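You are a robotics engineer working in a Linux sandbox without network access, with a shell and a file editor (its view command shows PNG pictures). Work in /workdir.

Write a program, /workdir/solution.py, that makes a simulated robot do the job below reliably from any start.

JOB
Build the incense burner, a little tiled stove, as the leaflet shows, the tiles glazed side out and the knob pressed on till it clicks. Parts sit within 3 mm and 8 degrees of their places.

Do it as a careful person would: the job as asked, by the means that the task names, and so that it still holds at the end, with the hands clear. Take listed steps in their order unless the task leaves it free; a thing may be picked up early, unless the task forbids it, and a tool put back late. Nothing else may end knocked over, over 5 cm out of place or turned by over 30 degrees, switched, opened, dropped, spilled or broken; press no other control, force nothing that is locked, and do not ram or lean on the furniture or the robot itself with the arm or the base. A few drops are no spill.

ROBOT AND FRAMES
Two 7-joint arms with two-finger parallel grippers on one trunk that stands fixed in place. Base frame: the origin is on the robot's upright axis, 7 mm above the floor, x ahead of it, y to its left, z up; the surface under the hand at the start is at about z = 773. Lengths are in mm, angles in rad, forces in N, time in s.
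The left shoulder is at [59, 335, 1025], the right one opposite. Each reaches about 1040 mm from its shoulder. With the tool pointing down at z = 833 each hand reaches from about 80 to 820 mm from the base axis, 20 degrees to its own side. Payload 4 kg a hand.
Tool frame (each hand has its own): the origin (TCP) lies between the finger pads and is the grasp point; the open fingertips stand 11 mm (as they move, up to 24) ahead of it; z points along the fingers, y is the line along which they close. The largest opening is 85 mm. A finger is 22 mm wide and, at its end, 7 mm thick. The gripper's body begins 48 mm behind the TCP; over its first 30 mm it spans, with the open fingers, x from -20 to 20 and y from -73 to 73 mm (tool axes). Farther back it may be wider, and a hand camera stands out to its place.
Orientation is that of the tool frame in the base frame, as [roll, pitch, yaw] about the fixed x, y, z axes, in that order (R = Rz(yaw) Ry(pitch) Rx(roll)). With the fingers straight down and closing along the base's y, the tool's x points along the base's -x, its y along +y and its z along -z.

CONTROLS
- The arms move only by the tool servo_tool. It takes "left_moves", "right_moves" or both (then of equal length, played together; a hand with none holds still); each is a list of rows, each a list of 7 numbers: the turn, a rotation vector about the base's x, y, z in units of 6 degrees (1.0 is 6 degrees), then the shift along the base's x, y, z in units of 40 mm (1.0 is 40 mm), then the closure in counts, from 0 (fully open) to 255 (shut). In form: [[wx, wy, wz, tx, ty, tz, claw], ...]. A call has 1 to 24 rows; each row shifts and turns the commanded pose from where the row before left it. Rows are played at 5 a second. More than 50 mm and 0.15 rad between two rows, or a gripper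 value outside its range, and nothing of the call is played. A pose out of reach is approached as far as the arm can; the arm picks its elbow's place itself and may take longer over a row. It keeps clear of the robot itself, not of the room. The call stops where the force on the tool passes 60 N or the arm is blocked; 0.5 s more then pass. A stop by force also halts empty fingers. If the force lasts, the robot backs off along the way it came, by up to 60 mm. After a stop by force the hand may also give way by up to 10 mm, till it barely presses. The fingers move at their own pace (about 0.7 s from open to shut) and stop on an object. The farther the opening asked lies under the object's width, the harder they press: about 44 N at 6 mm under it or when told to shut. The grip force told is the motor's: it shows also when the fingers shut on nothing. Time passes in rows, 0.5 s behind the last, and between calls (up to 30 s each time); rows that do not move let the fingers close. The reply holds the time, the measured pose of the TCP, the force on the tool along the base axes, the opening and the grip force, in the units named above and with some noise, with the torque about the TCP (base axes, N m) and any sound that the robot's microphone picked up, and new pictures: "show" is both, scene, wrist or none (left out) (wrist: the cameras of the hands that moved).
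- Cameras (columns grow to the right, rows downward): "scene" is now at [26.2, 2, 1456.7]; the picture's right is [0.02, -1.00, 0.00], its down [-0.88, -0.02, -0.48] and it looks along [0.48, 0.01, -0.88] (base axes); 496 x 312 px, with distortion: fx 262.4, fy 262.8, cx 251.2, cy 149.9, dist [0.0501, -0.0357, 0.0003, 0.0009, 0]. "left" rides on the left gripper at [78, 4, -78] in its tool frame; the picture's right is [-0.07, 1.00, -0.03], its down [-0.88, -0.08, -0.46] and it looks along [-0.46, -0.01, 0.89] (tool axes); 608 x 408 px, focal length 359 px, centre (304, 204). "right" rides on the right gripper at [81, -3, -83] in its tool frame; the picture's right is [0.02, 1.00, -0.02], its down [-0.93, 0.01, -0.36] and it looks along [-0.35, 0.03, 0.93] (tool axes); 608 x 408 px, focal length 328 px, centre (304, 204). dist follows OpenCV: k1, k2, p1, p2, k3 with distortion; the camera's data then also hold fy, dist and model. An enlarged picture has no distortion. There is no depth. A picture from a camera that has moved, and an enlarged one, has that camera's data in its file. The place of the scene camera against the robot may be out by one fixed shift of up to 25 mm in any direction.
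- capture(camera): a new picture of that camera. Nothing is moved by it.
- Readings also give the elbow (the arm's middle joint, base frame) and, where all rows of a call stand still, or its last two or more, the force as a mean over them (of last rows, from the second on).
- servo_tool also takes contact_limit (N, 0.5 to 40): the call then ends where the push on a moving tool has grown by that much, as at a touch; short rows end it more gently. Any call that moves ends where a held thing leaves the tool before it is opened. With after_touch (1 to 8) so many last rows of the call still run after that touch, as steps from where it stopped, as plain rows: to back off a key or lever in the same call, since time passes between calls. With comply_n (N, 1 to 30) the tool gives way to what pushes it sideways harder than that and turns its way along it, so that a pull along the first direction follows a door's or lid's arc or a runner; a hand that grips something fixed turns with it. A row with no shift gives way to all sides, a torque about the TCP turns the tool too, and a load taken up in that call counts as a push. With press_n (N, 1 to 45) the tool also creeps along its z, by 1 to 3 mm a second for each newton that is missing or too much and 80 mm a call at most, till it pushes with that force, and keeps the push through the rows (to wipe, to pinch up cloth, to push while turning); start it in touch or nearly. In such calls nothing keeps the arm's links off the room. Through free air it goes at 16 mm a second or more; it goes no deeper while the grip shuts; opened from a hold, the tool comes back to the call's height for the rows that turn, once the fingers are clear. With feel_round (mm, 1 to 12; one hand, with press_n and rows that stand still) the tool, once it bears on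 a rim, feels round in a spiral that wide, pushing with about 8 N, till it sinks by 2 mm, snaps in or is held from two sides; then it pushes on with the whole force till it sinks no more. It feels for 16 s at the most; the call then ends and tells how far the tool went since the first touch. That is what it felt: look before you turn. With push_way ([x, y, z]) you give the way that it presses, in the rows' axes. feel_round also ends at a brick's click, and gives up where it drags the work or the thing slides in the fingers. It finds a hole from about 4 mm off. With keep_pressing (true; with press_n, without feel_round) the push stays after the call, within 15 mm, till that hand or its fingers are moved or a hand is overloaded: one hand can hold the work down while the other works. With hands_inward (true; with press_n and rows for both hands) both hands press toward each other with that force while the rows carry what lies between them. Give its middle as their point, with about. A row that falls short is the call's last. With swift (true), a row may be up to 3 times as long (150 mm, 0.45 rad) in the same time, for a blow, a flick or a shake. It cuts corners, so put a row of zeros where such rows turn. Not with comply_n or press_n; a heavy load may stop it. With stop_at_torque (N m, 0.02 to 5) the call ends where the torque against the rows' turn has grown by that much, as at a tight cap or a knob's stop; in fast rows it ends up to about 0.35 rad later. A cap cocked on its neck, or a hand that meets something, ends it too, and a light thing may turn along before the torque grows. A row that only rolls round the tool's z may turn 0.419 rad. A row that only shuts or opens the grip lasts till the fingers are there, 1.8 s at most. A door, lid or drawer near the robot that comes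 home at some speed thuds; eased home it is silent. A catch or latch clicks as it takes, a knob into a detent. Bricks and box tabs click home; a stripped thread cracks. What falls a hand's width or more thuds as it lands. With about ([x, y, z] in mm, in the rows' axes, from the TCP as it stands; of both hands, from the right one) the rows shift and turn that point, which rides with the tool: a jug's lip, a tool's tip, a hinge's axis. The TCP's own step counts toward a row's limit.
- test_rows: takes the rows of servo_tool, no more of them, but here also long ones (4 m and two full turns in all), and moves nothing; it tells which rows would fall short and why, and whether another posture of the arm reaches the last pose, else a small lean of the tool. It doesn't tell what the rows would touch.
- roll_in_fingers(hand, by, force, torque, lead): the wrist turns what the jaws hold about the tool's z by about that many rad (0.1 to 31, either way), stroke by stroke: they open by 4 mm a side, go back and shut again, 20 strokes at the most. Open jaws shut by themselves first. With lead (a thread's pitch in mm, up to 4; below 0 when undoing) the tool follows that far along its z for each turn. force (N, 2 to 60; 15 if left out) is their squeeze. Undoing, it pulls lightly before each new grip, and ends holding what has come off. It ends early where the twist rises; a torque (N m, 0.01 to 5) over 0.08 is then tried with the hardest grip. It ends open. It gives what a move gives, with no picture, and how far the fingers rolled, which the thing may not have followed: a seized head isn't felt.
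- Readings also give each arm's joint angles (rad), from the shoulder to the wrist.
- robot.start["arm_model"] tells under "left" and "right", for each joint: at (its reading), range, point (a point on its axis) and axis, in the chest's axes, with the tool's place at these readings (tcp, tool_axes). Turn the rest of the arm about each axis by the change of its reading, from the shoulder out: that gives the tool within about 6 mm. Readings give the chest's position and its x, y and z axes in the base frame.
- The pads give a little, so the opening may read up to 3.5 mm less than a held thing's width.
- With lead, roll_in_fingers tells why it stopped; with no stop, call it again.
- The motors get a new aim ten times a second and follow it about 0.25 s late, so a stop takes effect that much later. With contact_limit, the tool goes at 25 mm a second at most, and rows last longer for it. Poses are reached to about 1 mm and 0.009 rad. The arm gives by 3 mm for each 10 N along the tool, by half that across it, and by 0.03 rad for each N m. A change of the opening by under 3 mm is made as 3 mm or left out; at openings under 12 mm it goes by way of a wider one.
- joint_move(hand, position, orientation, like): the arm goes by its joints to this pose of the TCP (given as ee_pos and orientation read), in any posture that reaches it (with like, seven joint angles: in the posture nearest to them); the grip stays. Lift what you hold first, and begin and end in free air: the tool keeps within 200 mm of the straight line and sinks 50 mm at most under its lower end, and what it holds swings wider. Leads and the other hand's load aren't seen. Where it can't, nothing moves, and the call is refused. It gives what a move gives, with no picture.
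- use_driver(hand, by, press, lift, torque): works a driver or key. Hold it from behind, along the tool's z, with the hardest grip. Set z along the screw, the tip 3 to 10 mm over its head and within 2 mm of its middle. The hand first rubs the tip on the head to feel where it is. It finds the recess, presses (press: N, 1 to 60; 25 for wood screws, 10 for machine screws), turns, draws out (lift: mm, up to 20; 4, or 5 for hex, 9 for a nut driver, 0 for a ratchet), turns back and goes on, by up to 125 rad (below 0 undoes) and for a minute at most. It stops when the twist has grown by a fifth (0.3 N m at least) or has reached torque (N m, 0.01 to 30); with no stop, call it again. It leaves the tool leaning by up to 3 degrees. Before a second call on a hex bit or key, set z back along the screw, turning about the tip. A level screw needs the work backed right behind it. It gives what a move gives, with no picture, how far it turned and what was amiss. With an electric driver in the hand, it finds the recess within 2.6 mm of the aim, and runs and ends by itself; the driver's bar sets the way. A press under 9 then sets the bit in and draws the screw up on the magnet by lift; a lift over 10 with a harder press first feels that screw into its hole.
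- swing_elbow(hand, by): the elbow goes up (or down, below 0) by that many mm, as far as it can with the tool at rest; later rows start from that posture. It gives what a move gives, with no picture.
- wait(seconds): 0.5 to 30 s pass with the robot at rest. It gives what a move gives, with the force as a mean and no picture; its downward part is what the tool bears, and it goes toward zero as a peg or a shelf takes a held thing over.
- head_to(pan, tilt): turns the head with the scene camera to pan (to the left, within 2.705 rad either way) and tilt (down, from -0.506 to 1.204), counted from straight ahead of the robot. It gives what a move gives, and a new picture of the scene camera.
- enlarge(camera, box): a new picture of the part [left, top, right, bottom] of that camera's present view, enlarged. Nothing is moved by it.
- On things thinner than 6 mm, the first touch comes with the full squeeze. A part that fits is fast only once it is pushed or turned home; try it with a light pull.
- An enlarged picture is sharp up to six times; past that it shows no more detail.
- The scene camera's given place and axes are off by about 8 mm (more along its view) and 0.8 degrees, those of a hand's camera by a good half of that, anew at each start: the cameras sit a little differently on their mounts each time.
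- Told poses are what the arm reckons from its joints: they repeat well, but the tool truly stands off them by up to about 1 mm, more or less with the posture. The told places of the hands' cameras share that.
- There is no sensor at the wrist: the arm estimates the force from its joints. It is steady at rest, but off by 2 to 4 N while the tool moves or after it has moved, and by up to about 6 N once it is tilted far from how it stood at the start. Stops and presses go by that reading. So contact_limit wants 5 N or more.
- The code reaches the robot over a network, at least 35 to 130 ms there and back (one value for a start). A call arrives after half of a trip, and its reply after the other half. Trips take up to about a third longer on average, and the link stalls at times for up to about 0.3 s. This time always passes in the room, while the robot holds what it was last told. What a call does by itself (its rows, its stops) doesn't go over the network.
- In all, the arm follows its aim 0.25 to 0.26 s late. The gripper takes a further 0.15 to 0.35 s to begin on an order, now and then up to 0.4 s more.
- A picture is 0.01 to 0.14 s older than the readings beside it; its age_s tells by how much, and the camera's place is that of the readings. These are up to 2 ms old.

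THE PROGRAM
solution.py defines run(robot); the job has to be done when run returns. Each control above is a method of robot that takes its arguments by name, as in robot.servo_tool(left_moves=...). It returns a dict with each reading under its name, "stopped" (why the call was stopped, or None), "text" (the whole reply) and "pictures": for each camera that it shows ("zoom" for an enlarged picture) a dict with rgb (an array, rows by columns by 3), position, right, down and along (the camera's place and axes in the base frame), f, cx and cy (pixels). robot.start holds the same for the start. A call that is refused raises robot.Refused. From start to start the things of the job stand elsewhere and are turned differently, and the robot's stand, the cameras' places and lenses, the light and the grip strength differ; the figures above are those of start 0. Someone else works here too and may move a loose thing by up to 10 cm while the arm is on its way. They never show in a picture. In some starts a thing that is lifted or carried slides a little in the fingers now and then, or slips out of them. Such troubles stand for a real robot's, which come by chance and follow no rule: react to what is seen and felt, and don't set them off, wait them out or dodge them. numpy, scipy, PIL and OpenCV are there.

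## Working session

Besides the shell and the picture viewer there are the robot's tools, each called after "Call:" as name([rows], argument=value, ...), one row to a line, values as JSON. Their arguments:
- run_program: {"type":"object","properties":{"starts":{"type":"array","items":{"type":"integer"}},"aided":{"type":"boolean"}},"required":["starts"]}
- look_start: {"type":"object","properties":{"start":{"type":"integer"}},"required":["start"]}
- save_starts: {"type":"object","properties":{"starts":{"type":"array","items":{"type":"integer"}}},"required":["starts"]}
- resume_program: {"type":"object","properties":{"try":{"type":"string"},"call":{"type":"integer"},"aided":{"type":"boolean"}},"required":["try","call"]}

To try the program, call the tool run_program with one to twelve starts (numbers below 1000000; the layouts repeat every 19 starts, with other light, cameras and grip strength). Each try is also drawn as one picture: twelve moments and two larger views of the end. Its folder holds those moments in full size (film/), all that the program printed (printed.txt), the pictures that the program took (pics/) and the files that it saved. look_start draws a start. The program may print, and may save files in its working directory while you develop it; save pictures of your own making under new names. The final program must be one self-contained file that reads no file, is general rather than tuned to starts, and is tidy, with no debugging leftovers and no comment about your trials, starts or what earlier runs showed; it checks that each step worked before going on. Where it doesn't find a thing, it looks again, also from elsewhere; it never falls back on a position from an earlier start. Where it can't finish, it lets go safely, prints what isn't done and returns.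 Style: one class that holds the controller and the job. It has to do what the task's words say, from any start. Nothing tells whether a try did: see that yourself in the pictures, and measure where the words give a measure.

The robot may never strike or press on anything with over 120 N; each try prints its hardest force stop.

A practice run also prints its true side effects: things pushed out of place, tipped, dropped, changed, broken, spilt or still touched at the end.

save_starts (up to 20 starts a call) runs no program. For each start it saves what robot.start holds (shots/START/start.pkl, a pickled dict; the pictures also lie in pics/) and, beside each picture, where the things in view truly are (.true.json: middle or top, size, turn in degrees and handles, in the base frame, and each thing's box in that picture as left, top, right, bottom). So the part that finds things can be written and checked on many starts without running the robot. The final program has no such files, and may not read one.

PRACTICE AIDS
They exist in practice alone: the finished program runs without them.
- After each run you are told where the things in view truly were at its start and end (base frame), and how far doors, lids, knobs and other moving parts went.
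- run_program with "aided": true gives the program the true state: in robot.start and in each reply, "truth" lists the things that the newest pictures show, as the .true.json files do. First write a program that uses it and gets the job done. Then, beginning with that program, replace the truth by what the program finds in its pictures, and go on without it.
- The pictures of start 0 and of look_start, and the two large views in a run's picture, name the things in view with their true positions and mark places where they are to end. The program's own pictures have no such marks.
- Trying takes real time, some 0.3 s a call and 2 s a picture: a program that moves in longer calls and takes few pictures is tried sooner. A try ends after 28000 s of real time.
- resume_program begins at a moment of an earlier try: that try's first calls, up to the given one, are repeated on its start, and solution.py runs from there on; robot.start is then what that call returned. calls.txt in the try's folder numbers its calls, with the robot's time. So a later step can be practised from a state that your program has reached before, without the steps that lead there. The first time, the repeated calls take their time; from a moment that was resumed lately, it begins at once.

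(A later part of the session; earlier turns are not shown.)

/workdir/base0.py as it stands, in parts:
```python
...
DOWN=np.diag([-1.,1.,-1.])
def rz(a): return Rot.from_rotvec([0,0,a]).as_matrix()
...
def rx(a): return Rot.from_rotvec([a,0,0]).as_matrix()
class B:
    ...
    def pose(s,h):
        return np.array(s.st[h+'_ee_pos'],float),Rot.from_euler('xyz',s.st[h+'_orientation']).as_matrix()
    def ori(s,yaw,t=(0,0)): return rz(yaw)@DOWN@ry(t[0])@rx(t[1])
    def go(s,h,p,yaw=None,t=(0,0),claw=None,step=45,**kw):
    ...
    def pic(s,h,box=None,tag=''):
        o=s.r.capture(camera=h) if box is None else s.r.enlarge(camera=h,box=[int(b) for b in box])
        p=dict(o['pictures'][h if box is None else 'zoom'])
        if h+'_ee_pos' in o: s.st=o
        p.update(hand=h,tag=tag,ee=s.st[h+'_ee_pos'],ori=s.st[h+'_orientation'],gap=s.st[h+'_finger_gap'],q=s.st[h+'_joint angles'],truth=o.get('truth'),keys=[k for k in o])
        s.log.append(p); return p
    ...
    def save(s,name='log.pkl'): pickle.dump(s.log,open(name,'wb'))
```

View /workdir/tmp/a.png

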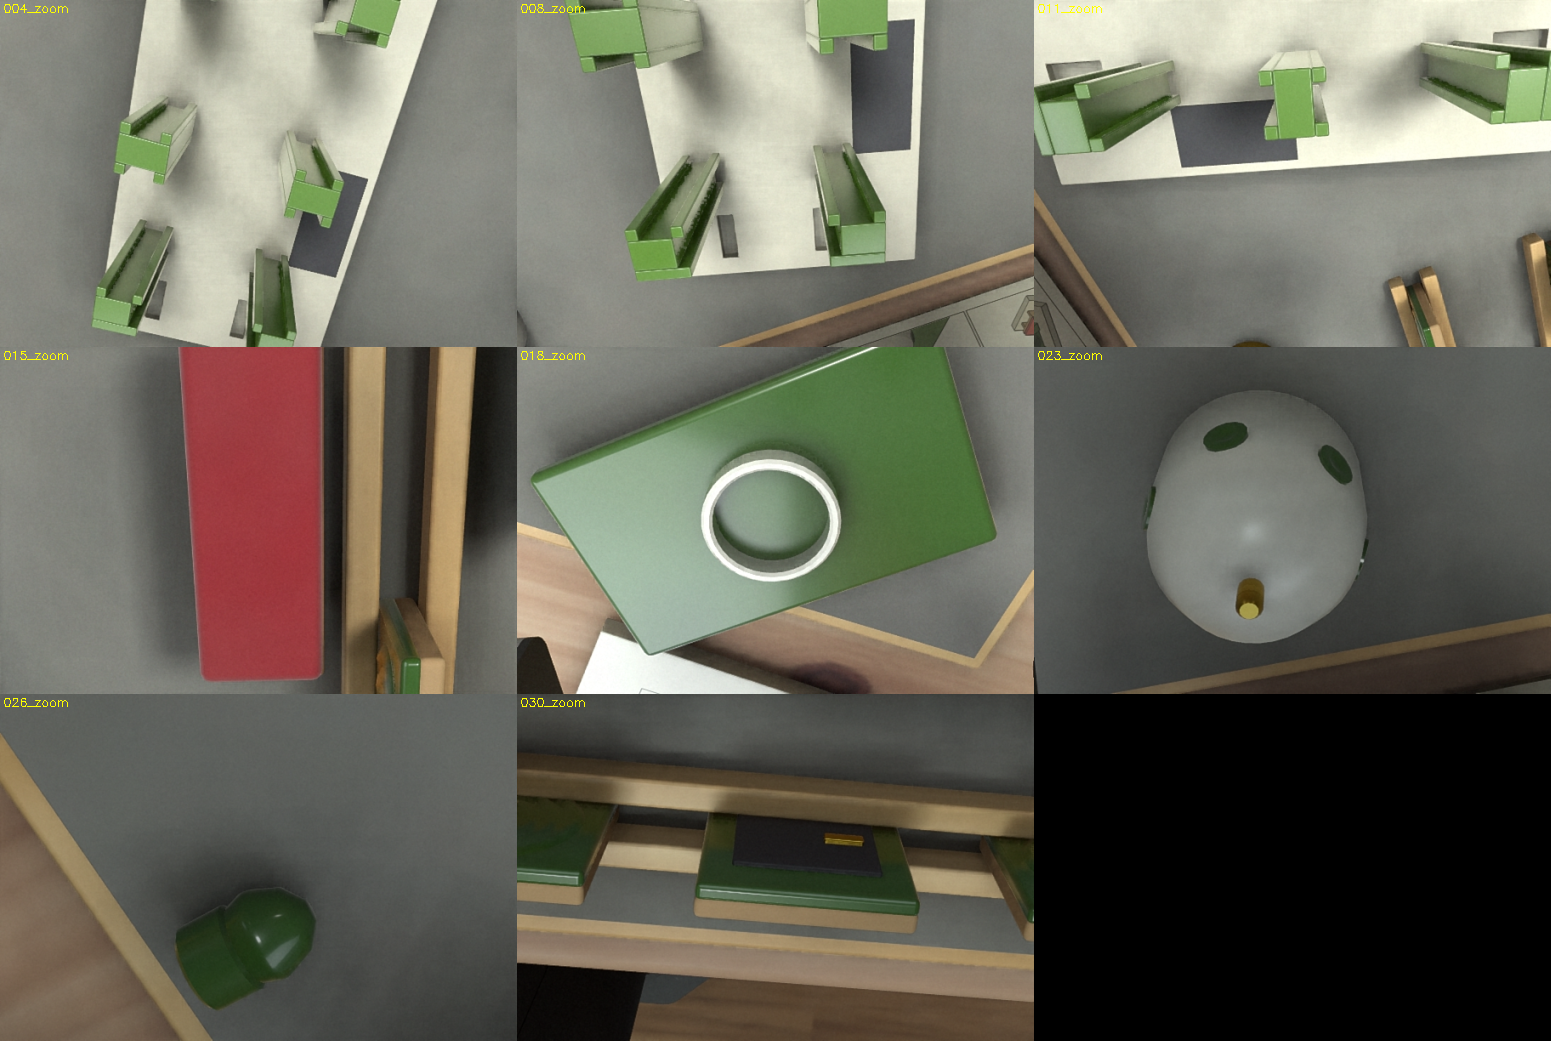

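```bash
cd /workdir; cat > exp.py <<'E'
def run(robot):
    b=B(robot); t0=time.time()
    b.go('right',[480,-330,1050],-0.6)
    h='left'
    def show(tag):
        p,R=b.pose(h); print(tag,p,b.st[h+'_orientation'],b.st[h+'_contact_force'],b.st[h+'_finger_gap'],b.st['time_s'],round(time.time()-t0,1))
    for tgt,yaw in (([480,100,960],1.2),([420,250,900],1.6)):
        b.go(h,tgt,yaw); show('arr')
        b.st=robot.wait(seconds=1); show('wait')
        for i in range(2):
            b.st=robot.servo_tool(left_moves=[[0,0,0,0,0,0,0]]); show('zero')
        for i in range(4):
            b.st=robot.servo_tool(left_moves=[[0,0,0,0.3/40,0,0,0]]); show('+0.3x')
        for i in range(3):
            b.st=robot.servo_tool(left_moves=[[0,0,0,0,-1/40,0,0]]); show('-1y')
        for i in range(3):
            b.st=robot.servo_tool(left_moves=[[0,0,0,0,0,-5/40,0]]); show('-5z')
        for i in range(2):
            b.st=robot.servo_tool(left_moves=[[0,0,0,0,0,-2/40,0]]*4,contact_limit=8); show('-8z cl')
        for i in range(4):
            b.go(h,tgt,yaw)
    print(b.st['text'])
    for c in (50,100,150,200,220,240,255,0):
        b.st=robot.servo_tool(left_moves=[[0,0,0,0,0,0,c]]); show('claw %d'%c)
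    print(b.st.keys())
    o=robot.capture(camera='left'); print(o['taken'],o['text'])
E
cat base0.py exp.py > solution.py
```

```text
(no output)
```

Call:
run_program(starts=[0], aided=true)

```text
start 0: the program ran to its end; ended at 50 s after 50 calls; force stops 0; side effects: none; picture: runs/005_start0/film.png
truly, at the start (base frame, mm): model stove frame middle [490.0, 16.0, 831.0], turned 161.0 degrees; model bench middle [519.0, 258.0, 798.0], turned -3.0 degrees; model bench middle [590.0, -389.0, 798.0], turned 32.0 degrees; fire door tile middle [395.0, -204.0, 802.0], turned 87.0 degrees; stove tile middle [399.0, 254.0, 802.0], turned 82.0 degrees; stove tile middle [403.0, 315.0, 802.0], turned 71.0 degrees; stove tile middle [399.0, -137.0, 802.0], turned 87.0 degrees; stove tile middle [417.0, 175.0, 802.0], turned 87.0 degrees; stove tile middle [391.0, -270.0, 802.0], turned 87.0 degrees; stove tile middle [485.0, 171.0, 802.0], turned 87.0 degrees; stove tile middle [462.0, 245.0, 802.0], turned 89.0 degrees; stove tile middle [493.0, 304.0, 802.0], turned 87.0 degrees; stove tile middle [448.0, -136.0, 802.0], turned 78.0 degrees; stove tile middle [464.0, -208.0, 802.0], turned 87.0 degrees; stove tile middle [460.0, -274.0, 802.0], turned 87.0 degrees; stove cornice middle [603.0, 349.0, 794.0], turned 130.0 degrees
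truly, at the end (base frame, mm): model stove frame middle [490.0, 16.0, 831.0], turned 161.0 degrees; model bench middle [519.0, 258.0, 798.0], turned -3.0 degrees; model bench middle [590.0, -389.0, 798.0], turned 32.0 degrees; fire door tile middle [395.0, -204.0, 802.0], turned 87.0 degrees; stove tile middle [399.0, 254.0, 802.0], turned 82.0 degrees; stove tile middle [403.0, 315.0, 802.0], turned 71.0 degrees; stove tile middle [399.0, -137.0, 802.0], turned 87.0 degrees; stove tile middle [417.0, 175.0, 802.0], turned 87.0 degrees; stove tile middle [391.0, -270.0, 802.0], turned 87.0 degrees; stove tile middle [485.0, 171.0, 802.0], turned 87.0 degrees; stove tile middle [462.0, 245.0, 802.0], turned 89.0 degrees; stove tile middle [493.0, 304.0, 802.0], turned 87.0 degrees; stove tile middle [448.0, -136.0, 802.0], turned 78.0 degrees; stove tile middle [464.0, -208.0, 802.0], turned 87.0 degrees; stove tile middle [460.0, -274.0, 802.0], turned 87.0 degrees; stove cornice middle [603.0, 349.0, 794.0], turned 130.0 degrees
9, 1.166] t 38.0
left go [420. 250. 900.] err [ 0.7 -0.4  0.2] [ 0.0018  0.0056 -0.0014] F [-1.5, -1.6, -0.5] gap 85.2 q [-0.026, 0.36, -0.314, 1.965, 0.147, 0.843, 1.175] t 38.8
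left go [420. 250. 900.] err [-0.9 -0.1 -0.4] [-0.0069 -0.0038 -0.0014] F [-1.0, -0.9, -0.7] gap 85.2 q [-0.037, 0.353, -0.318, 1.981, 0.14, 0.826, 1.185] t 39.5
left go [420. 250. 900.] err [ 0.   0.  -0.1] [ 0.0021 -0.0035 -0.0014] F [-1.8, -1.9, 0.3] gap 85.2 q [-0.026, 0.354, -0.314, 1.976, 0.148, 0.831, 1.173] t 40.3
time_s: 40.3
left_ee_pos: [420.0, 250.0, 899.9]
left_orientation: [-3.138, 0.002, -1.543]
left_contact_force: [-1.8, -1.9, 0.3]
left_moment: [0.36, -0.36, -0.02]
left_finger_gap: 85.2
left_grip_force: 0.1
left_joint angles: [-0.026, 0.354, -0.314, 1.976, 0.148, 0.831, 1.173]
left_elbow: [203.9, 339.0, 1420.0]
right_ee_pos: [480.2, -330.0, 1049.6]
right_orientation: [-3.141, 0.004, 2.541]
right_contact_force: [0.2, -0.1, 1.0]
right_moment: [0.05, 0.2, 0.09]
right_finger_gap: 85.2
right_grip_force: 0.1
right_joint angles: [-0.501, 0.351, -0.707, 1.508, 0.232, 1.365, 2.318]
right_elbow: [180.1, -404.0, 1420.8]
left joints allow a turn about the tool's z of: [2.967, -5.76]
chest position: [-0.1, 0.1, 1024.9]
chest axes: [[1.0, 0.0, 0.0], [0.0, 1.0, 0.0], [0.0, 0.0, 1.0]]
head pan, tilt: [0.024, 1.07]
claw 50 [420.  250.  899.9] [-3.138, 0.002, -1.543] [-2.0, -1.8, 0.3] 68.4 41.5 25.2
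claw 100 [420.  250.  899.9] [-3.138, 0.002, -1.543] [-2.0, -1.8, 0.2] 52.4 42.6 25.8
claw 150 [420.  250.  899.9] [-3.138, 0.002, -1.543] [-2.0, -1.8, 0.4] 35.2 43.8 26.5
claw 200 [420.  250.  899.9] [-3.138, 0.002, -1.543] [-2.0, -1.7, 0.3] 18.4 45.0 27.4
claw 220 [420.  250.  899.9] [-3.138, 0.002, -1.543] [-1.9, -1.7, 0.3] 11.2 46.0 27.9
claw 240 [420.  250.  899.9] [-3.138, 0.002, -1.543] [-2.1, -1.8, 0.3] 4.8 47.1 28.6
claw 255 [420.  250.  899.9] [-3.138, 0.002, -1.543] [-2.1, -1.8, 0.3] 0.0 48.1 29.2
claw 0 [420.  250.  899.9] [-3.138, 0.002, -1.543] [-2.0, -1.8, 0.3] 84.8 49.9 30.3
dict_keys(['stopped', 'text', 'time_s', 'left_ee_pos', 'left_orientation', 'left_contact_force', 'left_mean force', 'left_moment', 'left_finger_gap', 'left_grip_force', 'left_joint angles', 'left_elbow', 'right_ee_pos', 'right_orientation', 'right_contact_force', 'right_mean force', 'right_moment', 'right_finger_gap', 'right_grip_force', 'right_joint angles', 'right_elbow', "left joints allow a turn about the tool's z of", 'chest position', 'chest axes', 'head pan, tilt', 'truth', 'pictures'])
 taken
```

```bash
cd /workdir; cut -c1-130 runs/005_start0/printed.txt | head -60
```

```text
right go [ 480. -330. 1050.] err [ 0.1  0.1 -0.3] [-0.001  -0.0042 -0.0036] F [-0.4, 0.5, -1.0] gap 85.2 q [-0.503, 0.351, -0.707,
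left go [480. 100. 960.] err [-0.3 -0.2 -0.2] [0.005  0.0019 0.0026] F [-1.9, -1.3, -0.3] gap 85.2 q [0.237, 0.517, -0.414, 1.504,
arr [479.7  99.8 959.8] [3.138, 0.004, -1.939] [-1.9, -1.3, -0.3] 85.2 4.1 2.4
wait [479.5  99.9 960.3] [3.14, 0.002, -1.944] [-1.1, -0.4, 0.2] 85.2 5.7 3.2
zero [479.5  99.9 960.3] [3.14, 0.002, -1.944] [-1.2, -0.3, 0.1] 85.2 6.5 3.9
zero [479.5  99.9 960.3] [3.14, 0.002, -1.944] [-1.2, -0.4, 0.2] 85.2 7.2 4.3
+0.3x [480.5 100.1 960.4] [3.14, 0.002, -1.944] [-1.3, -0.3, -0.5] 85.2 8.0 4.7
+0.3x [480.5 100.  960.3] [3.14, 0.002, -1.944] [-1.4, -0.3, -0.5] 85.2 8.8 5.2
+0.3x [480.5 100.  960.4] [3.14, 0.002, -1.944] [-1.3, -0.3, -0.5] 85.2 9.5 5.6
+0.3x [480.5 100.  960.4] [3.14, 0.002, -1.944] [-1.4, -0.3, -0.5] 85.2 10.3 6.0
-1y [481.4  99.3 960.2] [3.14, 0.002, -1.944] [-1.1, -2.9, -0.3] 85.2 11.1 6.5
-1y [481.4  97.9 960.3] [3.14, 0.002, -1.942] [-0.9, -2.0, -0.5] 85.2 11.8 7.1
-1y [481.4  97.  960.4] [3.14, 0.002, -1.944] [-0.4, -1.5, -0.2] 85.2 12.6 7.6
-5z [481.1  97.3 954.8] [3.14, 0.002, -1.942] [-0.2, -1.2, 0.9] 85.2 13.4 8.1
-5z [481.   97.  950.2] [3.14, 0.001, -1.944] [-0.9, -1.5, 1.3] 85.2 14.1 8.6
-5z [481.2  97.  945.4] [3.14, 0.001, -1.944] [-1.4, -1.0, 0.8] 85.2 14.9 9.1
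-8z cl [480.8  97.1 936.9] [3.14, 0.001, -1.944] [-0.5, -1.4, 0.2] 85.2 16.3 9.9
-8z cl [481.1  97.2 929.2] [3.14, 0.001, -1.944] [0.8, -1.0, -0.1] 85.2 17.6 10.8
left go [480. 100. 960.] err [-0.2 -0.2  0. ] [-0.0013 -0.0034  0.0056] F [-1.0, -2.4, -0.6] gap 85.2 q [0.232, 0.511, -0.417, 1.5
left go [480. 100. 960.] err [0.4 0.1 0.4] [-0.0006  0.0041 -0.0024] F [-1.2, -0.6, 0.1] gap 85.2 q [0.23, 0.517, -0.419, 1.504, 0
left go [480. 100. 960.] err [-0.7 -0.4 -1. ] [-0.002  -0.0052 -0.0014] F [-0.4, -2.2, 0.0] gap 85.2 q [0.232, 0.511, -0.417, 1.51
left go [480. 100. 960.] err [-0.2  1.1  1.4] [-0.0024  0.0048 -0.0024] F [0.6, -2.4, 1.7] gap 85.2 q [0.227, 0.513, -0.421, 1.506
left go [420. 250. 900.] err [ 0.7 -0.9 -0.5] [ 0.002   0.0006 -0.0014] F [-1.0, -3.2, -0.7] gap 85.2 q [-0.021, 0.358, -0.311, 1.
arr [420.7 249.1 899.5] [3.141, 0.002, -1.543] [-1.0, -3.2, -0.7] 85.2 22.8 13.9
wait [420.7 249.1 899.5] [3.141, 0.002, -1.543] [-1.0, -3.1, -0.6] 85.2 24.4 14.9
zero [420.7 249.1 899.5] [3.141, 0.002, -1.543] [-1.0, -3.1, -0.7] 85.2 25.9 15.6
zero [420.7 249.1 899.5] [3.141, 0.002, -1.543] [-1.0, -3.1, -0.7] 85.2 26.7 16.1
+0.3x [420.7 249.1 899.5] [3.141, 0.002, -1.543] [-1.0, -3.1, -0.9] 85.2 27.4 16.5
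+0.3x [420.7 249.1 899.5] [3.141, 0.002, -1.543] [-1.0, -3.2, -0.8] 85.2 28.2 16.9
+0.3x [420.7 249.1 899.5] [3.141, 0.002, -1.543] [-1.0, -3.1, -0.8] 85.2 29.0 17.5
+0.3x [421.7 249.2 899.6] [3.141, 0.002, -1.543] [-0.1, -1.6, -0.2] 85.2 29.7 17.9
-1y [421.6 248.  899.4] [3.141, 0.002, -1.543] [0.1, -2.7, -0.7] 85.2 30.5 18.4
-1y [421.8 247.3 899.4] [3.141, 0.002, -1.543] [0.2, -1.2, -1.8] 85.2 31.3 18.8
-1y [421.8 246.1 899.5] [3.141, 0.002, -1.543] [-0.4, -1.3, -0.1] 85.2 32.0 19.2
-5z [422.1 246.2 894.4] [3.141, 0.002, -1.543] [-1.5, 0.1, -0.6] 85.2 32.8 19.7
-5z [421.2 246.7 889. ] [3.141, 0.002, -1.543] [-1.4, -0.7, 1.0] 85.2 33.6 20.1
-5z [421.6 246.8 884.9] [3.141, 0.002, -1.543] [-1.1, -1.7, -0.8] 85.2 34.3 20.7
-8z cl [421.6 247.  876.3] [3.141, 0.002, -1.543] [-0.9, -1.2, -1.3] 85.2 35.7 21.5
-8z cl [421.8 246.9 868.9] [3.141, 0.004, -1.543] [-1.2, -0.7, -0.7] 85.2 37.2 22.4
left go [420. 250. 900.] err [-0.6 -0.1 -0.2] [ 0.0021 -0.0035  0.0056] F [-1.5, -1.9, -0.7] gap 85.2 q [-0.024, 0.353, -0.312, 1.
left go [420. 250. 900.] err [ 0.7 -0.4  0.2] [ 0.0018  0.0056 -0.0014] F [-1.5, -1.6, -0.5] gap 85.2 q [-0.026, 0.36, -0.314, 1.9
left go [420. 250. 900.] err [-0.9 -0.1 -0.4] [-0.0069 -0.0038 -0.0014] F [-1.0, -0.9, -0.7] gap 85.2 q [-0.037, 0.353, -0.318, 1.
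left go [420. 250. 900.] err [ 0.   0.  -0.1] [ 0.0021 -0.0035 -0.0014] F [-1.8, -1.9, 0.3] gap 85.2 q [-0.026, 0.354, -0.314, 1.9
time_s: 40.3
left_ee_pos: [420.0, 250.0, 899.9]
left_orientation: [-3.138, 0.002, -1.543]
left_contact_force: [-1.8, -1.9, 0.3]
left_moment: [0.36, -0.36, -0.02]
left_finger_gap: 85.2
left_grip_force: 0.1
left_joint angles: [-0.026, 0.354, -0.314, 1.976, 0.148, 0.831, 1.173]
left_elbow: [203.9, 339.0, 1420.0]
right_ee_pos: [480.2, -330.0, 1049.6]
right_orientation: [-3.141, 0.004, 2.541]
right_contact_force: [0.2, -0.1, 1.0]
right_moment: [0.05, 0.2, 0.09]
right_finger_gap: 85.2
right_grip_force: 0.1
right_joint angles: [-0.501, 0.351, -0.707, 1.508, 0.232, 1.365, 2.318]
right_elbow: [180.1, -404.0, 1420.8]
```

```bash
cd /workdir; cat > tri.py <<'E'
import json,pickle,cv2,numpy as np
def ray(c,uv):
    uv=np.atleast_2d(np.array(uv,float))
    K=np.array([[c['f'],0,c['cx']],[0,c.get('fy',c['f']),c['cy']],[0,0,1]])
    n=cv2.undistortPoints(uv[:,None],K,np.array(c.get('dist',[0,0,0,0,0]),float))[:,0]
    d=n[:,:1]*np.array(c['right'])+n[:,1:]*np.array(c['down'])+np.array(c['along'])
    return d/np.linalg.norm(d,axis=1)[:,None]
def tri(a,b):
    s=cv2.SIFT_create(contrastThreshold=0.01)
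    def f(c):
        k,d=s.detectAndCompute(cv2.resize(cv2.cvtColor(c['rgb'],cv2.COLOR_RGB2GRAY),None,fx=2,fy=2),None)
        return np.array([x.pt for x in k])/2-.25,d
    ka,da=f(a);kb,db=f(b)
    m=[x for x,y in cv2.BFMatcher().knnMatch(da,db,k=2) if x.distance<.75*y.distance]
    ra=ray(a,ka[[x.queryIdx for x in m]]);rb=ray(b,kb[[x.trainIdx for x in m]])
    out=[]
    for u,v in zip(ra,rb):
        t=np.linalg.lstsq(np.c_[u,-v],np.array(b['position'])-a['position'],rcond=None)[0]
        p,q=a['position']+u*t[0],b['position']+v*t[1]
        if np.linalg.norm(p-q)<15 and t[0]>0: out.append((p+q)/2)
    return np.array(out)
if __name__=='__main__':
  for s in range(9):
    p=pickle.load(open(f'shots/{s}/start.pkl','rb'))['pictures']
    fr=json.load(open(f'shots/{s}/pics/000_scene.true.json'))['things'][0]
    P=[tri(p['left'],p['right'])]
    if p['scene']['position'][0]>-500: P+=[tri(p['left'],p['scene']),tri(p['right'],p['scene'])]
    P=np.vstack([x for x in P if len(x)])-[*fr['centre'][:2],fr['foot_top_z'][0]]
    P=P[(P[:,0]>80)&(P[:,2]>15)&(abs(P[:,1])<300)&(P[:,0]<400)]
    print(s,[('dist' in p[c]) for c in ('left','right')],len(P))
    if len(P)>8:
        A=np.c_[np.ones(len(P)),P[:,1:]];w=np.ones(len(P))
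        for i in range(10):
            c=np.linalg.lstsq(A*w[:,None],P[:,0]*w,rcond=None)[0]; w=1/np.sqrt(1+((A@c-P[:,0])/4)**2)
        print('  x=',c.round(2),P[w>.6].min(0).round(),P[w>.6].max(0).round())
E
python3 tri.py
```

```text
0 [False, False] 16
  x= [ 2.1313e+02  2.0000e-02 -8.0000e-01] [  99. -149.   25.] [197. 217. 142.]
1 [False, False] 17
  x= [ 1.9823e+02  2.4000e-01 -1.2000e-01] [ 149. -129.   50.] [194.  33. 151.]
2 [False, False] 56
  x= [ 1.0041e+02 -1.0000e-01  2.8000e-01] [ 106. -159.   21.] [165. 156. 216.]
3 [False, False] 6
4 [False, False] 2
5 [False, False] 8
6 [False, False] 31
  x= [171.37  -0.5   -0.37] [ 103. -283.   15.] [300.  88. 186.]
7 [False, False] 6
8 [False, False] 34
  x= [ 1.6529e+02 -9.0000e-02  4.5000e-01] [ 177. -185.   16.] [258. 165. 206.]
```

```bash
cd /workdir; cat > exp.py <<'E'
def mount(b,h):
    p,R=b.pose(h); c=b.r.start['pictures'][h]
    return R.T@(c['position']-p), R.T@np.c_[c['right'],c['down'],c['along']]
def run(robot):
    b=B(robot); t0=time.time()
    M={h:mount(b,h) for h in ('left','right')}
    fr=robot.start['truth'][0]; F=np.array(fr['centre']); z0=fr['foot_top_z'][0]
    def view(h,T,D,yaw,p,r,tag):
        R=b.ori(yaw,(p,r)); t,C=M[h]
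        d=R@C@np.array([0,-0.15,1.]); d/=np.linalg.norm(d)
        b.go(h,np.array(T)-D*d-R@t,yaw,(p,r))
        b.st=robot.wait(seconds=0.5)
        return b.pic(h,None,tag)
    b.go('right',[330,-400,1100],0)
    for h,s in (('left',1),('right',-1)):
        for dy in (400,260,120):
            view(h,[F[0]-20,F[1]+s*dy,z0],400,0,0.1,0,'survey')
        for (yaw,p,r) in ((0,0,0),(0.6,-0.35,0),(1.57,0.0,-0.45*s),(1.57,0.35,0),(2.4,0.85,0),(3.0,0.5,0)):
            view(h,F-[0,0,15],270,s*yaw,p,r,'cal')
        for dy in (150,300):
            view(h,[F[0]-50,F[1]+s*dy,z0],380,s*3.14,0.0,0,'back')
        b.go(h,[330,F[1]+s*450,1100],0)
    b.save(); print(' '*2500,time.time()-t0)
E
python3 - <<'E'
exec(open('/workdir/base0.py').read())
for yaw,r in ((1.57,-0.45),(-1.57,0.45)): print((rz(yaw)@DOWN@rx(r))[:,2])
E
cat base0.py exp.py > solution.py
```

```text
[-4.34965396e-01  3.46374673e-04 -9.00447102e-01]
[-4.34965396e-01 -3.46374673e-04 -9.00447102e-01]
```

```bash
cd /workdir; sed -i 's/(1.57,0.0,-0.45\*s)/(1.57,0.0,0.45*s)/' exp.py; cat base0.py exp.py > solution.py
```

```text
(no output)
```

Call:
run_program(starts=[0,1,2,3,4,5,6,7,8], aided=true)

```text
start 0: the program crashed; ended at 68 s after 61 calls; force stops 0; side effects: none; picture: runs/006_start0/film.png
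truly, at the start (base frame, mm): model stove frame middle [490.0, 16.0, 831.0], turned 161.0 degrees; model bench middle [519.0, 258.0, 798.0], turned -3.0 degrees; model bench middle [590.0, -389.0, 798.0], turned 32.0 degrees; fire door tile middle [395.0, -204.0, 802.0], turned 87.0 degrees; stove tile middle [399.0, 254.0, 802.0], turned 82.0 degrees; stove tile middle [403.0, 315.0, 802.0], turned 71.0 degrees; stove tile middle [399.0, -137.0, 802.0], turned 87.0 degrees; stove tile middle [417.0, 175.0, 802.0], turned 87.0 degrees; stove tile middle [391.0, -270.0, 802.0], turned 87.0 degrees; stove tile middle [485.0, 171.0, 802.0], turned 87.0 degrees; stove tile middle [462.0, 245.0, 802.0], turned 89.0 degrees; stove tile middle [493.0, 304.0, 802.0], turned 87.0 degrees; stove tile middle [448.0, -136.0, 802.0], turned 78.0 degrees; stove tile middle [464.0, -208.0, 802.0], turned 87.0 degrees; stove tile middle [460.0, -274.0, 802.0], turned 87.0 degrees; stove cornice middle [603.0, 349.0, 794.0], turned 130.0 degrees
truly, at the end (base frame, mm): model stove frame middle [490.0, 16.0, 831.0], turned 161.0 degrees; model bench middle [519.0, 258.0, 798.0], turned -3.0 degrees; model bench middle [590.0, -389.0, 798.0], turned 32.0 degrees; fire door tile middle [395.0, -204.0, 802.0], turned 87.0 degrees; stove tile middle [399.0, 254.0, 802.0], turned 82.0 degrees; stove tile middle [403.0, 315.0, 802.0], turned 71.0 degrees; stove tile middle [399.0, -137.0, 802.0], turned 87.0 degrees; stove tile middle [417.0, 175.0, 802.0], turned 87.0 degrees; stove tile middle [391.0, -270.0, 802.0], turned 87.0 degrees; stove tile middle [485.0, 171.0, 802.0], turned 87.0 degrees; stove tile middle [462.0, 245.0, 802.0], turned 89.0 degrees; stove tile middle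 [493.0, 304.0, 802.0], turned 87.0 degrees; stove tile middle [448.0, -136.0, 802.0], turned 78.0 degrees; stove cornice middle [603.0, 349.0, 794.0], turned 130.0 degrees; incense dish middle [582.0, 163.0, 790.0], turned -166.0 degrees; stove dome middle [556.0, -191.0, 810.0], turned -151.0 degrees
0.6, -0.2] gap 85.2 q [-0.749, 0.656, -1.429, 1.443, -2.492, -1.588, 2.51] t 37.3
left go [ 330.  466. 1100.] err [ 106.9 -102.2  -28. ] [-0.0074  0.0044  2.1746] F [-0.6, -2.7, 0.4] gap 85.2 q [-0.813, 1.073, -2.129, 1.574, -2.142, -2.046, 3.058] t 41.6
right go [ 496.4 -392.6 1089.4] err [-0.46  1.09 -0.24] [-0.0016 -0.001  -0.0034] F [-0.3, 0.7, 0.2] gap 85.2 q [-0.754, 0.658, -1.271, 1.22, 0.592, 1.765, 2.763] t 43.3
right go [ 496.4 -252.6 1089.4] err [-0.46 -1.71 -0.14] [-0.0016  0.005   0.0048] F [0.8, 0.2, -0.2] gap 85.2 q [-0.44, 0.644, -1.215, 1.206, 0.538, 1.747, 2.503] t 46.6
right go [ 496.4 -112.6 1089.4] err [0.44 0.49 0.16] [ 0.0006 -0.004  -0.0047] F [-0.5, 0.1, 0.6] gap 85.2 q [-0.051, 0.714, -1.147, 1.04, 0.572, 1.782, 2.253] t 49.3
right go [513.   11.  998.5] err [ 0.38  0.48 -0.35] [ 0.0016  0.007  -0.0004] F [-0.4, -0.7, -2.2] gap 85.2 q [0.23, 0.853, -1.026, 1.044, 0.695, 1.566, 2.079] t 51.8
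right go [453.4  35.  995.4] err [-0.07  1.08  0.43] [-0.0022 -0.0058  0.002 ] F [-1.7, -0.9, -0.2] gap 85.2 q [0.532, 0.689, -0.796, 1.297, 0.82, 1.477, 1.176] t 55.9
right go [406.1  -7.1 978.2] err [-0.03 -0.72 -1.01] [0.007  0.0054 0.0024] F [-0.1, -0.4, -0.3] gap 85.2 q [0.508, 0.36, -0.623, 1.84, 0.773, 0.925, 0.04] t 60.0
right go [485.1 -68.2 979.6] err [0.11 0.82 0.71] [-0.001  -0.0034  0.0032] F [0.1, 0.4, 0.0] gap 85.2 q [-0.243, 0.606, -0.963, 1.587, 0.236, 0.986, 0.887] t 62.7
right go [374.3 -83.2 919.2] err [14.19  1.72  7.72] [-0.0492  0.0499  0.1065] F [-0.5, 0.3, -1.0] gap 85.2 q [-0.403, 0.382, -1.035, 2.527, -0.187, -0.346, 0.579] t 66.4
Traceback (most recent call last):
  File "solution.py", line 62, in run
    view(h,F-[0,0,15],270,s*yaw,p,r,'cal')
    ~~~~^^^^^^^^^^^^^^^^^^^^^^^^^^^^^^^^^^
  File "solution.py", line 54, in view
    b.go(h,np.array(T)-D*d-R@t,yaw,(p,r))
    ~~~~^^^^^^^^^^^^^^^^^^^^^^^^^^^^^^^^^
  File "solution.py", line 27, in go
    s.st=s.r.servo_tool(**{h+'_moves':rows[i:i+24]},**kw)
         ~~~~~~~~~~~~~~^^^^^^^^^^^^^^^^^^^^^^^^^^^^^^^^^^
Refused: row 1 steps farther than a row can; nothing moved

start 1: the program ran to its end; ended at 82 s after 71 calls; force stops 0; side effects: none; picture: runs/006_start1/film.png
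truly, at the start (base frame, mm): model stove frame middle [532.0, 72.0, 843.0], turned -29.0 degrees; model bench middle [398.0, 447.0, 810.0], turned -61.0 degrees; model bench middle [495.0, -332.0, 810.0], turned 97.0 degrees; fire door tile middle [471.0, -168.0, 814.0], turned -85.0 degrees; stove tile middle [433.0, 281.0, 814.0], turned 95.0 degrees; stove tile middle [427.0, 348.0, 814.0], turned 95.0 degrees; stove tile middle [465.0, -101.0, 814.0], turned 95.0 degrees; stove tile middle [439.0, 214.0, 814.0], turned -85.0 degrees; stove tile middle [476.0, -235.0, 814.0], turned 95.0 degrees; stove tile middle [508.0, 220.0, 814.0], turned 95.0 degrees; stove tile middle [502.0, 287.0, 814.0], turned 95.0 degrees; stove tile middle [496.0, 354.0, 814.0], turned 95.0 degrees; stove tile middle [550.0, -88.0, 814.0], turned 93.0 degrees; stove tile middle [539.0, -162.0, 814.0], turned -84.0 degrees; stove tile middle [545.0, -229.0, 814.0], turned 95.0 degrees; stove cornice middle [596.0, 412.0, 806.0], turned 159.0 degrees
truly, at the end (base frame, mm): model stove frame middle [532.0, 72.0, 843.0], turned -29.0 degrees; model bench middle [398.0, 447.0, 810.0], turned -61.0 degrees; model bench middle [495.0, -332.0, 810.0], turned 97.0 degrees; fire door tile middle [471.0, -168.0, 814.0], turned -85.0 degrees; stove tile middle [433.0, 281.0, 814.0], turned 95.0 degrees; stove tile middle [427.0, 348.0, 814.0], turned 95.0 degrees; stove tile middle [465.0, -101.0, 814.0], turned 95.0 degrees; stove tile middle [439.0, 214.0, 814.0], turned -85.0 degrees; stove tile middle [476.0, -235.0, 814.0], turned 95.0 degrees; stove tile middle [508.0, 220.0, 814.0], turned 95.0 degrees; stove tile middle [502.0, 287.0, 814.0], turned 95.0 degrees; stove tile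 middle [496.0, 354.0, 814.0], turned 95.0 degrees; stove tile middle [550.0, -88.0, 814.0], turned 93.0 degrees; stove tile middle [539.0, -162.0, 814.0], turned -84.0 degrees; stove tile middle [545.0, -229.0, 814.0], turned 95.0 degrees; stove cornice middle [596.0, 412.0, 806.0], turned 159.0 degrees
                                                                                                                                                                                                                                                                                                                                                                                                                                                                                                                                                                                                                                                                                                                                                                                                                                                                                                                                                                                                                                                                                                                                                                                                                                                                                                                                                                                                                                                                                                                                                                                                                                                                                                                                                                                                                                                                                                                                                                                                                                                                                                                                                                              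                                                                                                                                                                                                                                                                                                                                                                                                    51.60933303833008

start 2: the program crashed; ended at 30 s after 26 calls; force stops 0; side effects: none; picture: runs/006_start2/film.png
truly, at the start (base frame, mm): model stove frame middle [473.0, 27.0, 829.0], turned -102.0 degrees; model bench middle [335.0, 424.0, 796.0], turned -141.0 degrees; model bench middle [495.0, -289.0, 796.0], turned -111.0 degrees; fire door tile middle [383.0, 172.0, 800.0], turned 95.0 degrees; stove tile middle [309.0, 233.0, 800.0], turned 95.0 degrees; stove tile middle [303.0, 300.0, 800.0], turned 95.0 degrees; stove tile middle [341.0, -149.0, 800.0], turned 95.0 degrees; stove tile middle [347.0, -216.0, 800.0], turned 95.0 degrees; stove tile middle [371.0, -272.0, 800.0], turned 96.0 degrees; stove tile middle [314.0, 166.0, 800.0], turned 95.0 degrees; stove tile middle [355.0, 247.0, 800.0], turned -76.0 degrees; stove tile middle [372.0, 306.0, 800.0], turned 95.0 degrees; stove tile middle [381.0, -139.0, 800.0], turned 114.0 degrees; stove tile middle [416.0, -210.0, 800.0], turned 95.0 degrees; stove tile middle [422.0, -277.0, 800.0], turned 95.0 degrees; stove cornice middle [521.0, 285.0, 791.0], turned 25.0 degrees
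truly, at the end (base frame, mm): model stove frame middle [473.0, 27.0, 829.0], turned -102.0 degrees; model bench middle [335.0, 424.0, 796.0], turned -141.0 degrees; model bench middle [495.0, -289.0, 796.0], turned -111.0 degrees; fire door tile middle [383.0, 172.0, 800.0], turned 95.0 degrees; stove tile middle [309.0, 233.0, 800.0], turned 95.0 degrees; stove tile middle [303.0, 300.0, 800.0], turned 95.0 degrees; stove tile middle [341.0, -149.0, 800.0], turned 95.0 degrees; stove tile middle [347.0, -216.0, 800.0], turned 95.0 degrees; stove tile middle [371.0, -272.0, 800.0], turned 96.0 degrees; stove tile middle [314.0, 166.0, 800.0], turned 95.0 degrees; stove tile middle [355.0, 247.0, 800.0], turned -76.0 degrees; stove tile middle [372.0, 306.0, 800.0], turned 95.0 degrees; stove tile middle [381.0, -139.0, 800.0], turned 114.0 degrees; stove tile middle [416.0, -210.0, 800.0], turned 95.0 degrees; stove tile middle [422.0, -277.0, 800.0], turned 95.0 degrees; stove cornice middle [521.0, 285.0, 791.0], turned 25.0 degrees
right go [ 330. -400. 1100.] err [ 0.3 -0.2  0.1] [ 0.0056 -0.004  -0.0004] F [0.2, 0.0, -0.4] gap 85.2 q [-1.695, 0.405, -1.913, 1.737, 0.377, 1.545, 2.885] t 3.4
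left go [ 475.5  412.2 1088.9] err [-0.16 -1.25 -0.26] [ 0.0006 -0.002   0.0015] F [-0.9, 1.2, -2.4] gap 85.2 q [-0.667, 0.44, -0.789, 1.292, 0.298, 1.628, 3.056] t 6.2
left go [ 475.5  272.2 1088.9] err [0.14 1.85 0.64] [ 0.0006 -0.002   0.0015] F [-2.0, 0.3, -1.0] gap 85.2 q [-0.38, 0.436, -0.813, 1.302, 0.274, 1.621, 2.744] t 9.5
left go [ 475.5  132.2 1088.9] err [ 0.54  0.35 -0.86] [ 0.0016  0.008  -0.0038] F [-0.1, 0.8, 0.3] gap 85.2 q [-0.01, 0.543, -0.799, 1.152, 0.312, 1.674, 2.438] t 12.0
left go [492.8  16.1 997.8] err [-0.21 -0.57 -0.75] [-0.0016 -0.      0.0016] F [-0.2, 1.4, -0.1] gap 85.2 q [0.253, 0.681, -0.735, 1.208, 0.44, 1.407, 2.197] t 14.7
left go [442.5  -7.1 993.4] err [0.67 0.29 0.19] [0.0055 0.0013 0.0005] F [0.0, 0.1, -2.0] gap 85.2 q [0.635, 0.552, -0.487, 1.414, 0.62, 1.326, 1.292] t 18.0
left go [402.9  46.9 984.2] err [ 0.07  0.23 -0.42] [ 0.     -0.0026  0.0046] F [0.2, -0.1, -1.4] gap 85.2 q [0.679, 0.232, -0.309, 1.934, 0.623, 0.819, 0.202] t 22.1
left go [484.  108.6 979.8] err [ 0.6  -0.41  0.68] [0.001  0.0034 0.0014] F [-1.4, 1.5, 0.0] gap 85.2 q [-0.216, 0.492, -0.717, 1.63, -0.002, 0.984, 1.154] t 24.9
left go [368.9 137.1 920.4] err [19.86 -5.14 11.11] [ 0.0641  0.059  -0.1442] F [-0.9, 1.8, 1.1] gap 85.2 q [-0.866, 0.538, -1.391, 2.531, -0.618, -0.241, 1.236] t 28.7
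Traceback (most recent call last):
  File "solution.py", line 62, in run
    view(h,F-[0,0,15],270,s*yaw,p,r,'cal')
    ~~~~^^^^^^^^^^^^^^^^^^^^^^^^^^^^^^^^^^
  File "solution.py", line 54, in view
    b.go(h,np.array(T)-D*d-R@t,yaw,(p,r))
    ~~~~^^^^^^^^^^^^^^^^^^^^^^^^^^^^^^^^^
  File "solution.py", line 27, in go
    s.st=s.r.servo_tool(**{h+'_moves':rows[i:i+24]},**kw)
         ~~~~~~~~~~~~~~^^^^^^^^^^^^^^^^^^^^^^^^^^^^^^^^^^
Refused: row 1 steps farther than a row can; nothing moved

start 3: the program crashed; ended at 32 s after 26 calls; force stops 0; side effects: none; picture: runs/006_start3/film.png
truly, at the start (base frame, mm): model stove frame middle [400.0, 83.0, 839.0], turned 175.0 degrees; model bench middle [251.0, 436.0, 807.0], turned -144.0 degrees; model bench middle [310.0, -301.0, 807.0], turned -85.0 degrees; fire door tile middle [302.0, -149.0, 811.0], turned -86.0 degrees; stove tile middle [269.0, 295.0, 811.0], turned 94.0 degrees; stove tile middle [264.0, 361.0, 811.0], turned 94.0 degrees; stove tile middle [297.0, -82.0, 811.0], turned 94.0 degrees; stove tile middle [274.0, 229.0, 811.0], turned -86.0 degrees; stove tile middle [307.0, -215.0, 811.0], turned 94.0 degrees; stove tile middle [342.0, 234.0, 811.0], turned 94.0 degrees; stove tile middle [337.0, 300.0, 811.0], turned 94.0 degrees; stove tile middle [333.0, 366.0, 811.0], turned 94.0 degrees; stove tile middle [365.0, -77.0, 811.0], turned 94.0 degrees; stove tile middle [370.0, -144.0, 811.0], turned 94.0 degrees; stove tile middle [397.0, -199.0, 811.0], turned 89.0 degrees; stove cornice middle [438.0, 427.0, 802.0], turned -76.0 degrees
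truly, at the end (base frame, mm): model stove frame middle [400.0, 83.0, 839.0], turned 175.0 degrees; model bench middle [251.0, 436.0, 807.0], turned -144.0 degrees; model bench middle [310.0, -301.0, 807.0], turned -85.0 degrees; fire door tile middle [302.0, -149.0, 811.0], turned -86.0 degrees; stove tile middle [269.0, 295.0, 811.0], turned 94.0 degrees; stove tile middle [264.0, 361.0, 811.0], turned 94.0 degrees; stove tile middle [297.0, -82.0, 811.0], turned 94.0 degrees; stove tile middle [274.0, 229.0, 811.0], turned -86.0 degrees; stove tile middle [307.0, -215.0, 811.0], turned 94.0 degrees; stove tile middle [342.0, 234.0, 811.0], turned 94.0 degrees; stove tile middle [337.0, 300.0, 811.0], turned 94.0 degrees; stove tile middle [333.0, 366.0, 811.0], turned 94.0 degrees; stove tile middle [365.0, -77.0, 811.0], turned 94.0 degrees; stove tile middle [370.0, -144.0, 811.0], turned 94.0 degrees; stove tile middle [397.0, -199.0, 811.0], turned 89.0 degrees; stove cornice middle [438.0, 427.0, 802.0], turned -76.0 degrees
right go [ 330. -400. 1100.] err [-0.6 -0.2 -1.1] [0.0036 0.002  0.0016] F [0.8, 2.2, -0.5] gap 85.2 q [1.108, -0.283, 1.061, 1.789, 0.243, 1.497, 3.06] t 3.1
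left go [ 368.3  485.  1095.5] err [ 0.29 -0.81 -0.22] [-0.0006  0.003  -0.0015] F [-0.5, -0.3, -0.6] gap 85.2 q [-1.367, 0.571, -1.592, 1.518, 0.552, 1.728, 2.948] t 5.9
left go [ 368.3  345.  1095.5] err [-0.71  0.99 -0.02] [-0.0016 -0.004  -0.0003] F [-1.9, -1.4, -1.7] gap 85.2 q [-1.155, 0.433, -1.599, 1.614, 0.389, 1.628, 2.683] t 9.2
left go [ 368.3  205.  1095.5] err [ 0.09 -0.31  0.08] [0.0066 0.007  0.0009] F [0.7, 1.4, -0.4] gap 85.2 q [-0.611, 0.405, -1.398, 1.543, 0.326, 1.607, 2.349] t 11.9
left go [ 397.1   85.7 1002.9] err [ 0.05 -0.15 -0.57] [ 0.0056 -0.002  -0.0036] F [-1.7, 1.2, 0.4] gap 85.2 q [-0.112, 0.552, -1.164, 1.618, 0.522, 1.325, 2.012] t 14.5
left go [345.6  49.  991. ] err [ 0.11 -0.19 -0.32] [-0.0038 -0.0038  0.0037] F [-1.3, -1.2, 1.0] gap 85.2 q [0.405, 0.412, -0.883, 1.759, 0.681, 1.297, 1.025] t 18.1
left go [319.8  80.1 983.9] err [-0.6  -0.81  0.49] [ 0.003  -0.0016 -0.0024] F [-0.3, -0.1, -1.6] gap 85.2 q [0.393, 0.105, -0.768, 2.112, 0.651, 0.871, 0.017] t 22.3
left go [397.4 141.6 993. ] err [-0.69 -0.77 -0.44] [-0.004  -0.0004 -0.0023] F [-1.2, -0.6, -2.0] gap 85.2 q [-0.506, 0.297, -0.927, 1.892, -0.113, 0.935, 1.251] t 26.3
left go [300.5 170.5 944.3] err [29.05 -8.9  14.93] [ 0.1136  0.1017 -0.2548] F [0.7, 1.1, -0.7] gap 85.2 q [-1.166, -0.112, -1.028, 2.531, -1.234, 0.768, 2.101] t 30.4
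Traceback (most recent call last):
  File "solution.py", line 62, in run
    view(h,F-[0,0,15],270,s*yaw,p,r,'cal')
    ~~~~^^^^^^^^^^^^^^^^^^^^^^^^^^^^^^^^^^
  File "solution.py", line 54, in view
    b.go(h,np.array(T)-D*d-R@t,yaw,(p,r))
    ~~~~^^^^^^^^^^^^^^^^^^^^^^^^^^^^^^^^^
  File "solution.py", line 27, in go
    s.st=s.r.servo_tool(**{h+'_moves':rows[i:i+24]},**kw)
         ~~~~~~~~~~~~~~^^^^^^^^^^^^^^^^^^^^^^^^^^^^^^^^^^
Refused: row 1 steps farther than a row can; nothing moved

start 4: the program crashed; ended at 35 s after 29 calls; force stops 0; side effects: none; picture: runs/006_start4/film.png
truly, at the start (base frame, mm): model stove frame middle [507.0, 146.0, 840.0], turned -87.0 degrees; model bench middle [340.0, 574.0, 809.0], turned -64.0 degrees; model bench middle [480.0, -196.0, 809.0], turned 1.0 degrees; fire door tile middle [433.0, 311.0, 812.0], turned 94.0 degrees; stove tile middle [387.0, 364.0, 812.0], turned 110.0 degrees; stove tile middle [387.0, 298.0, 812.0], turned 103.0 degrees; stove tile middle [358.0, 436.0, 812.0], turned -86.0 degrees; stove tile middle [372.0, -79.0, 812.0], turned 78.0 degrees; stove tile middle [395.0, -112.0, 812.0], turned 95.0 degrees; stove tile middle [387.0, 3.0, 812.0], turned -86.0 degrees; stove tile middle [429.0, 376.0, 812.0], turned 94.0 degrees; stove tile middle [425.0, 440.0, 812.0], turned 95.0 degrees; stove tile middle [454.0, 7.0, 812.0], turned 94.0 degrees; stove tile middle [458.0, -58.0, 812.0], turned 94.0 degrees; stove tile middle [462.0, -122.0, 812.0], turned 94.0 degrees; stove cornice middle [527.0, 437.0, 804.0], turned 160.0 degrees
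truly, at the end (base frame, mm): model stove frame middle [507.0, 146.0, 840.0], turned -87.0 degrees; model bench middle [480.0, -196.0, 809.0], turned 1.0 degrees; fire door tile middle [433.0, 311.0, 812.0], turned 94.0 degrees; stove tile middle [372.0, -79.0, 812.0], turned 78.0 degrees; stove tile middle [395.0, -112.0, 812.0], turned 95.0 degrees; stove tile middle [387.0, 3.0, 812.0], turned -86.0 degrees; stove tile middle [454.0, 7.0, 812.0], turned 94.0 degrees; stove tile middle [458.0, -58.0, 812.0], turned 94.0 degrees; stove tile middle [462.0, -122.0, 812.0], turned 94.0 degrees; incense dish middle [538.0, -131.0, 801.0], turned 1.0 degrees; incense cone middle [438.0, -248.0, 804.0], turned 109.0 degrees; stove dome middle [405.0, 75.0, 820.0], turned -29.0 degrees; dome knob middle [499.0, 15.0, 800.0], turned 8.0 degrees; stove work board middle [467.0, 161.0, 793.0], turned -86.0 degrees; stove leaflet middle [691.0, 146.0, 913.0], turned -86.0 degrees; candle lighter middle [575.0, -418.0, 796.0], turned -103.0 degrees
-1.4] gap 85.1 q [-1.435, 0.665, -2.049, 1.737, 0.588, 1.719, 2.524] t 4.3
left go [ 461.7  538.  1092.8] err [ 0.33 -0.88 -0.87] [-0.0006  0.     -0.0035] F [0.9, 2.7, -0.5] gap 85.1 q [2.004, -0.846, 1.492, 1.232, 0.867, 1.948, 2.915] t 7.0
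left go [ 461.7  398.  1092.8] err [-0.07  1.82  0.83] [0.0006 0.     0.0065] F [-0.1, 1.5, 0.4] gap 85.1 q [2.168, -0.75, 1.492, 1.379, 0.714, 1.85, 2.602] t 10.4
left go [ 461.7  258.  1092.8] err [-0.47 -0.28 -0.77] [ 0.0056 -0.     -0.0022] F [1.4, 4.0, -0.4] gap 85.1 q [2.491, -0.686, 1.595, 1.381, 0.623, 1.777, 2.351] t 12.9
left go [496.1 142.8 999.6] err [ 0.77 -0.2   0.16] [0.0016 0.005  0.0036] F [2.0, 1.7, 1.0] gap 85.1 q [2.808, -0.787, 1.765, 1.475, 0.766, 1.508, 2.108] t 15.6
left go [450.9 103.8 985.3] err [0.25 0.12 0.48] [0.0018 0.     0.0011] F [0.9, 1.9, -0.2] gap 85.1 q [3.06, -0.616, 1.881, 1.742, 0.949, 1.393, 1.126] t 19.1
left go [433.9 135.2 983.6] err [-0.91  0.52 -0.44] [ 0.003  -0.0036  0.0016] F [1.4, 1.1, -3.3] gap 85.1 q [2.726, -0.258, 1.89, 2.091, 0.829, 0.805, 0.241] t 23.3
left go [510.2 195.7 992.8] err [-0.44 -0.87  0.32] [-0.002  -0.0004  0.0027] F [0.7, 0.0, 0.3] gap 85.1 q [2.398, -0.826, 1.681, 1.621, 0.564, 1.211, 0.843] t 26.1
left go [417.7 232.1 948.4] err [ 5.   -0.83  3.27] [ 0.0188  0.018  -0.0462] F [1.1, -1.6, -1.1] gap 85.1 q [1.705, -0.604, 1.616, 2.531, 0.49, -0.014, 0.405] t 30.4
left go [434.  159.6 983.5] err [ -9.91  70.27 -30.27] [-0.1498 -0.2888 -0.6225] F [0.1, -1.3, -0.5] gap 85.1 q [1.707, -0.59, 1.609, 2.529, 0.473, -0.016, 0.389] t 33.5
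Traceback (most recent call last):
  File "solution.py", line 64, in run
    view(h,[F[0]-50,F[1]+s*dy,z0],380,s*3.14,0.0,0,'back')
    ~~~~^^^^^^^^^^^^^^^^^^^^^^^^^^^^^^^^^^^^^^^^^^^^^^^^^^
  File "solution.py", line 54, in view
    b.go(h,np.array(T)-D*d-R@t,yaw,(p,r))
    ~~~~^^^^^^^^^^^^^^^^^^^^^^^^^^^^^^^^^
  File "solution.py", line 27, in go
    s.st=s.r.servo_tool(**{h+'_moves':rows[i:i+24]},**kw)
         ~~~~~~~~~~~~~~^^^^^^^^^^^^^^^^^^^^^^^^^^^^^^^^^^
Refused: row 1 steps farther than a row can; nothing moved

start 5: the program ran to its end; ended at 89 s after 71 calls; force stops 0; side effects: none; picture: runs/006_start5/film.png
truly, at the start (base frame, mm): model stove frame middle [563.0, 46.0, 831.0], turned -80.0 degrees; model bench middle [433.0, 368.0, 796.0], turned 78.0 degrees; model bench middle [568.0, -345.0, 800.0], turned 85.0 degrees; fire door tile middle [451.0, -170.0, 804.0], turned 87.0 degrees; stove tile middle [469.0, 236.0, 804.0], turned 86.0 degrees; stove tile middle [429.0, 305.0, 804.0], turned 100.0 degrees; stove tile middle [419.0, -109.0, 804.0], turned 85.0 degrees; stove tile middle [413.0, -173.0, 804.0], turned 85.0 degrees; stove tile middle [408.0, -236.0, 804.0], turned 85.0 degrees; stove tile middle [490.0, 180.0, 804.0], turned 86.0 degrees; stove tile middle [515.0, 248.0, 804.0], turned 85.0 degrees; stove tile middle [501.0, 300.0, 804.0], turned 85.0 degrees; stove tile middle [461.0, -100.0, 804.0], turned 69.0 degrees; stove tile middle [444.0, 190.0, 804.0], turned 85.0 degrees; stove tile middle [452.0, -250.0, 804.0], turned 96.0 degrees; stove cornice middle [588.0, 405.0, 796.0], turned 133.0 degrees
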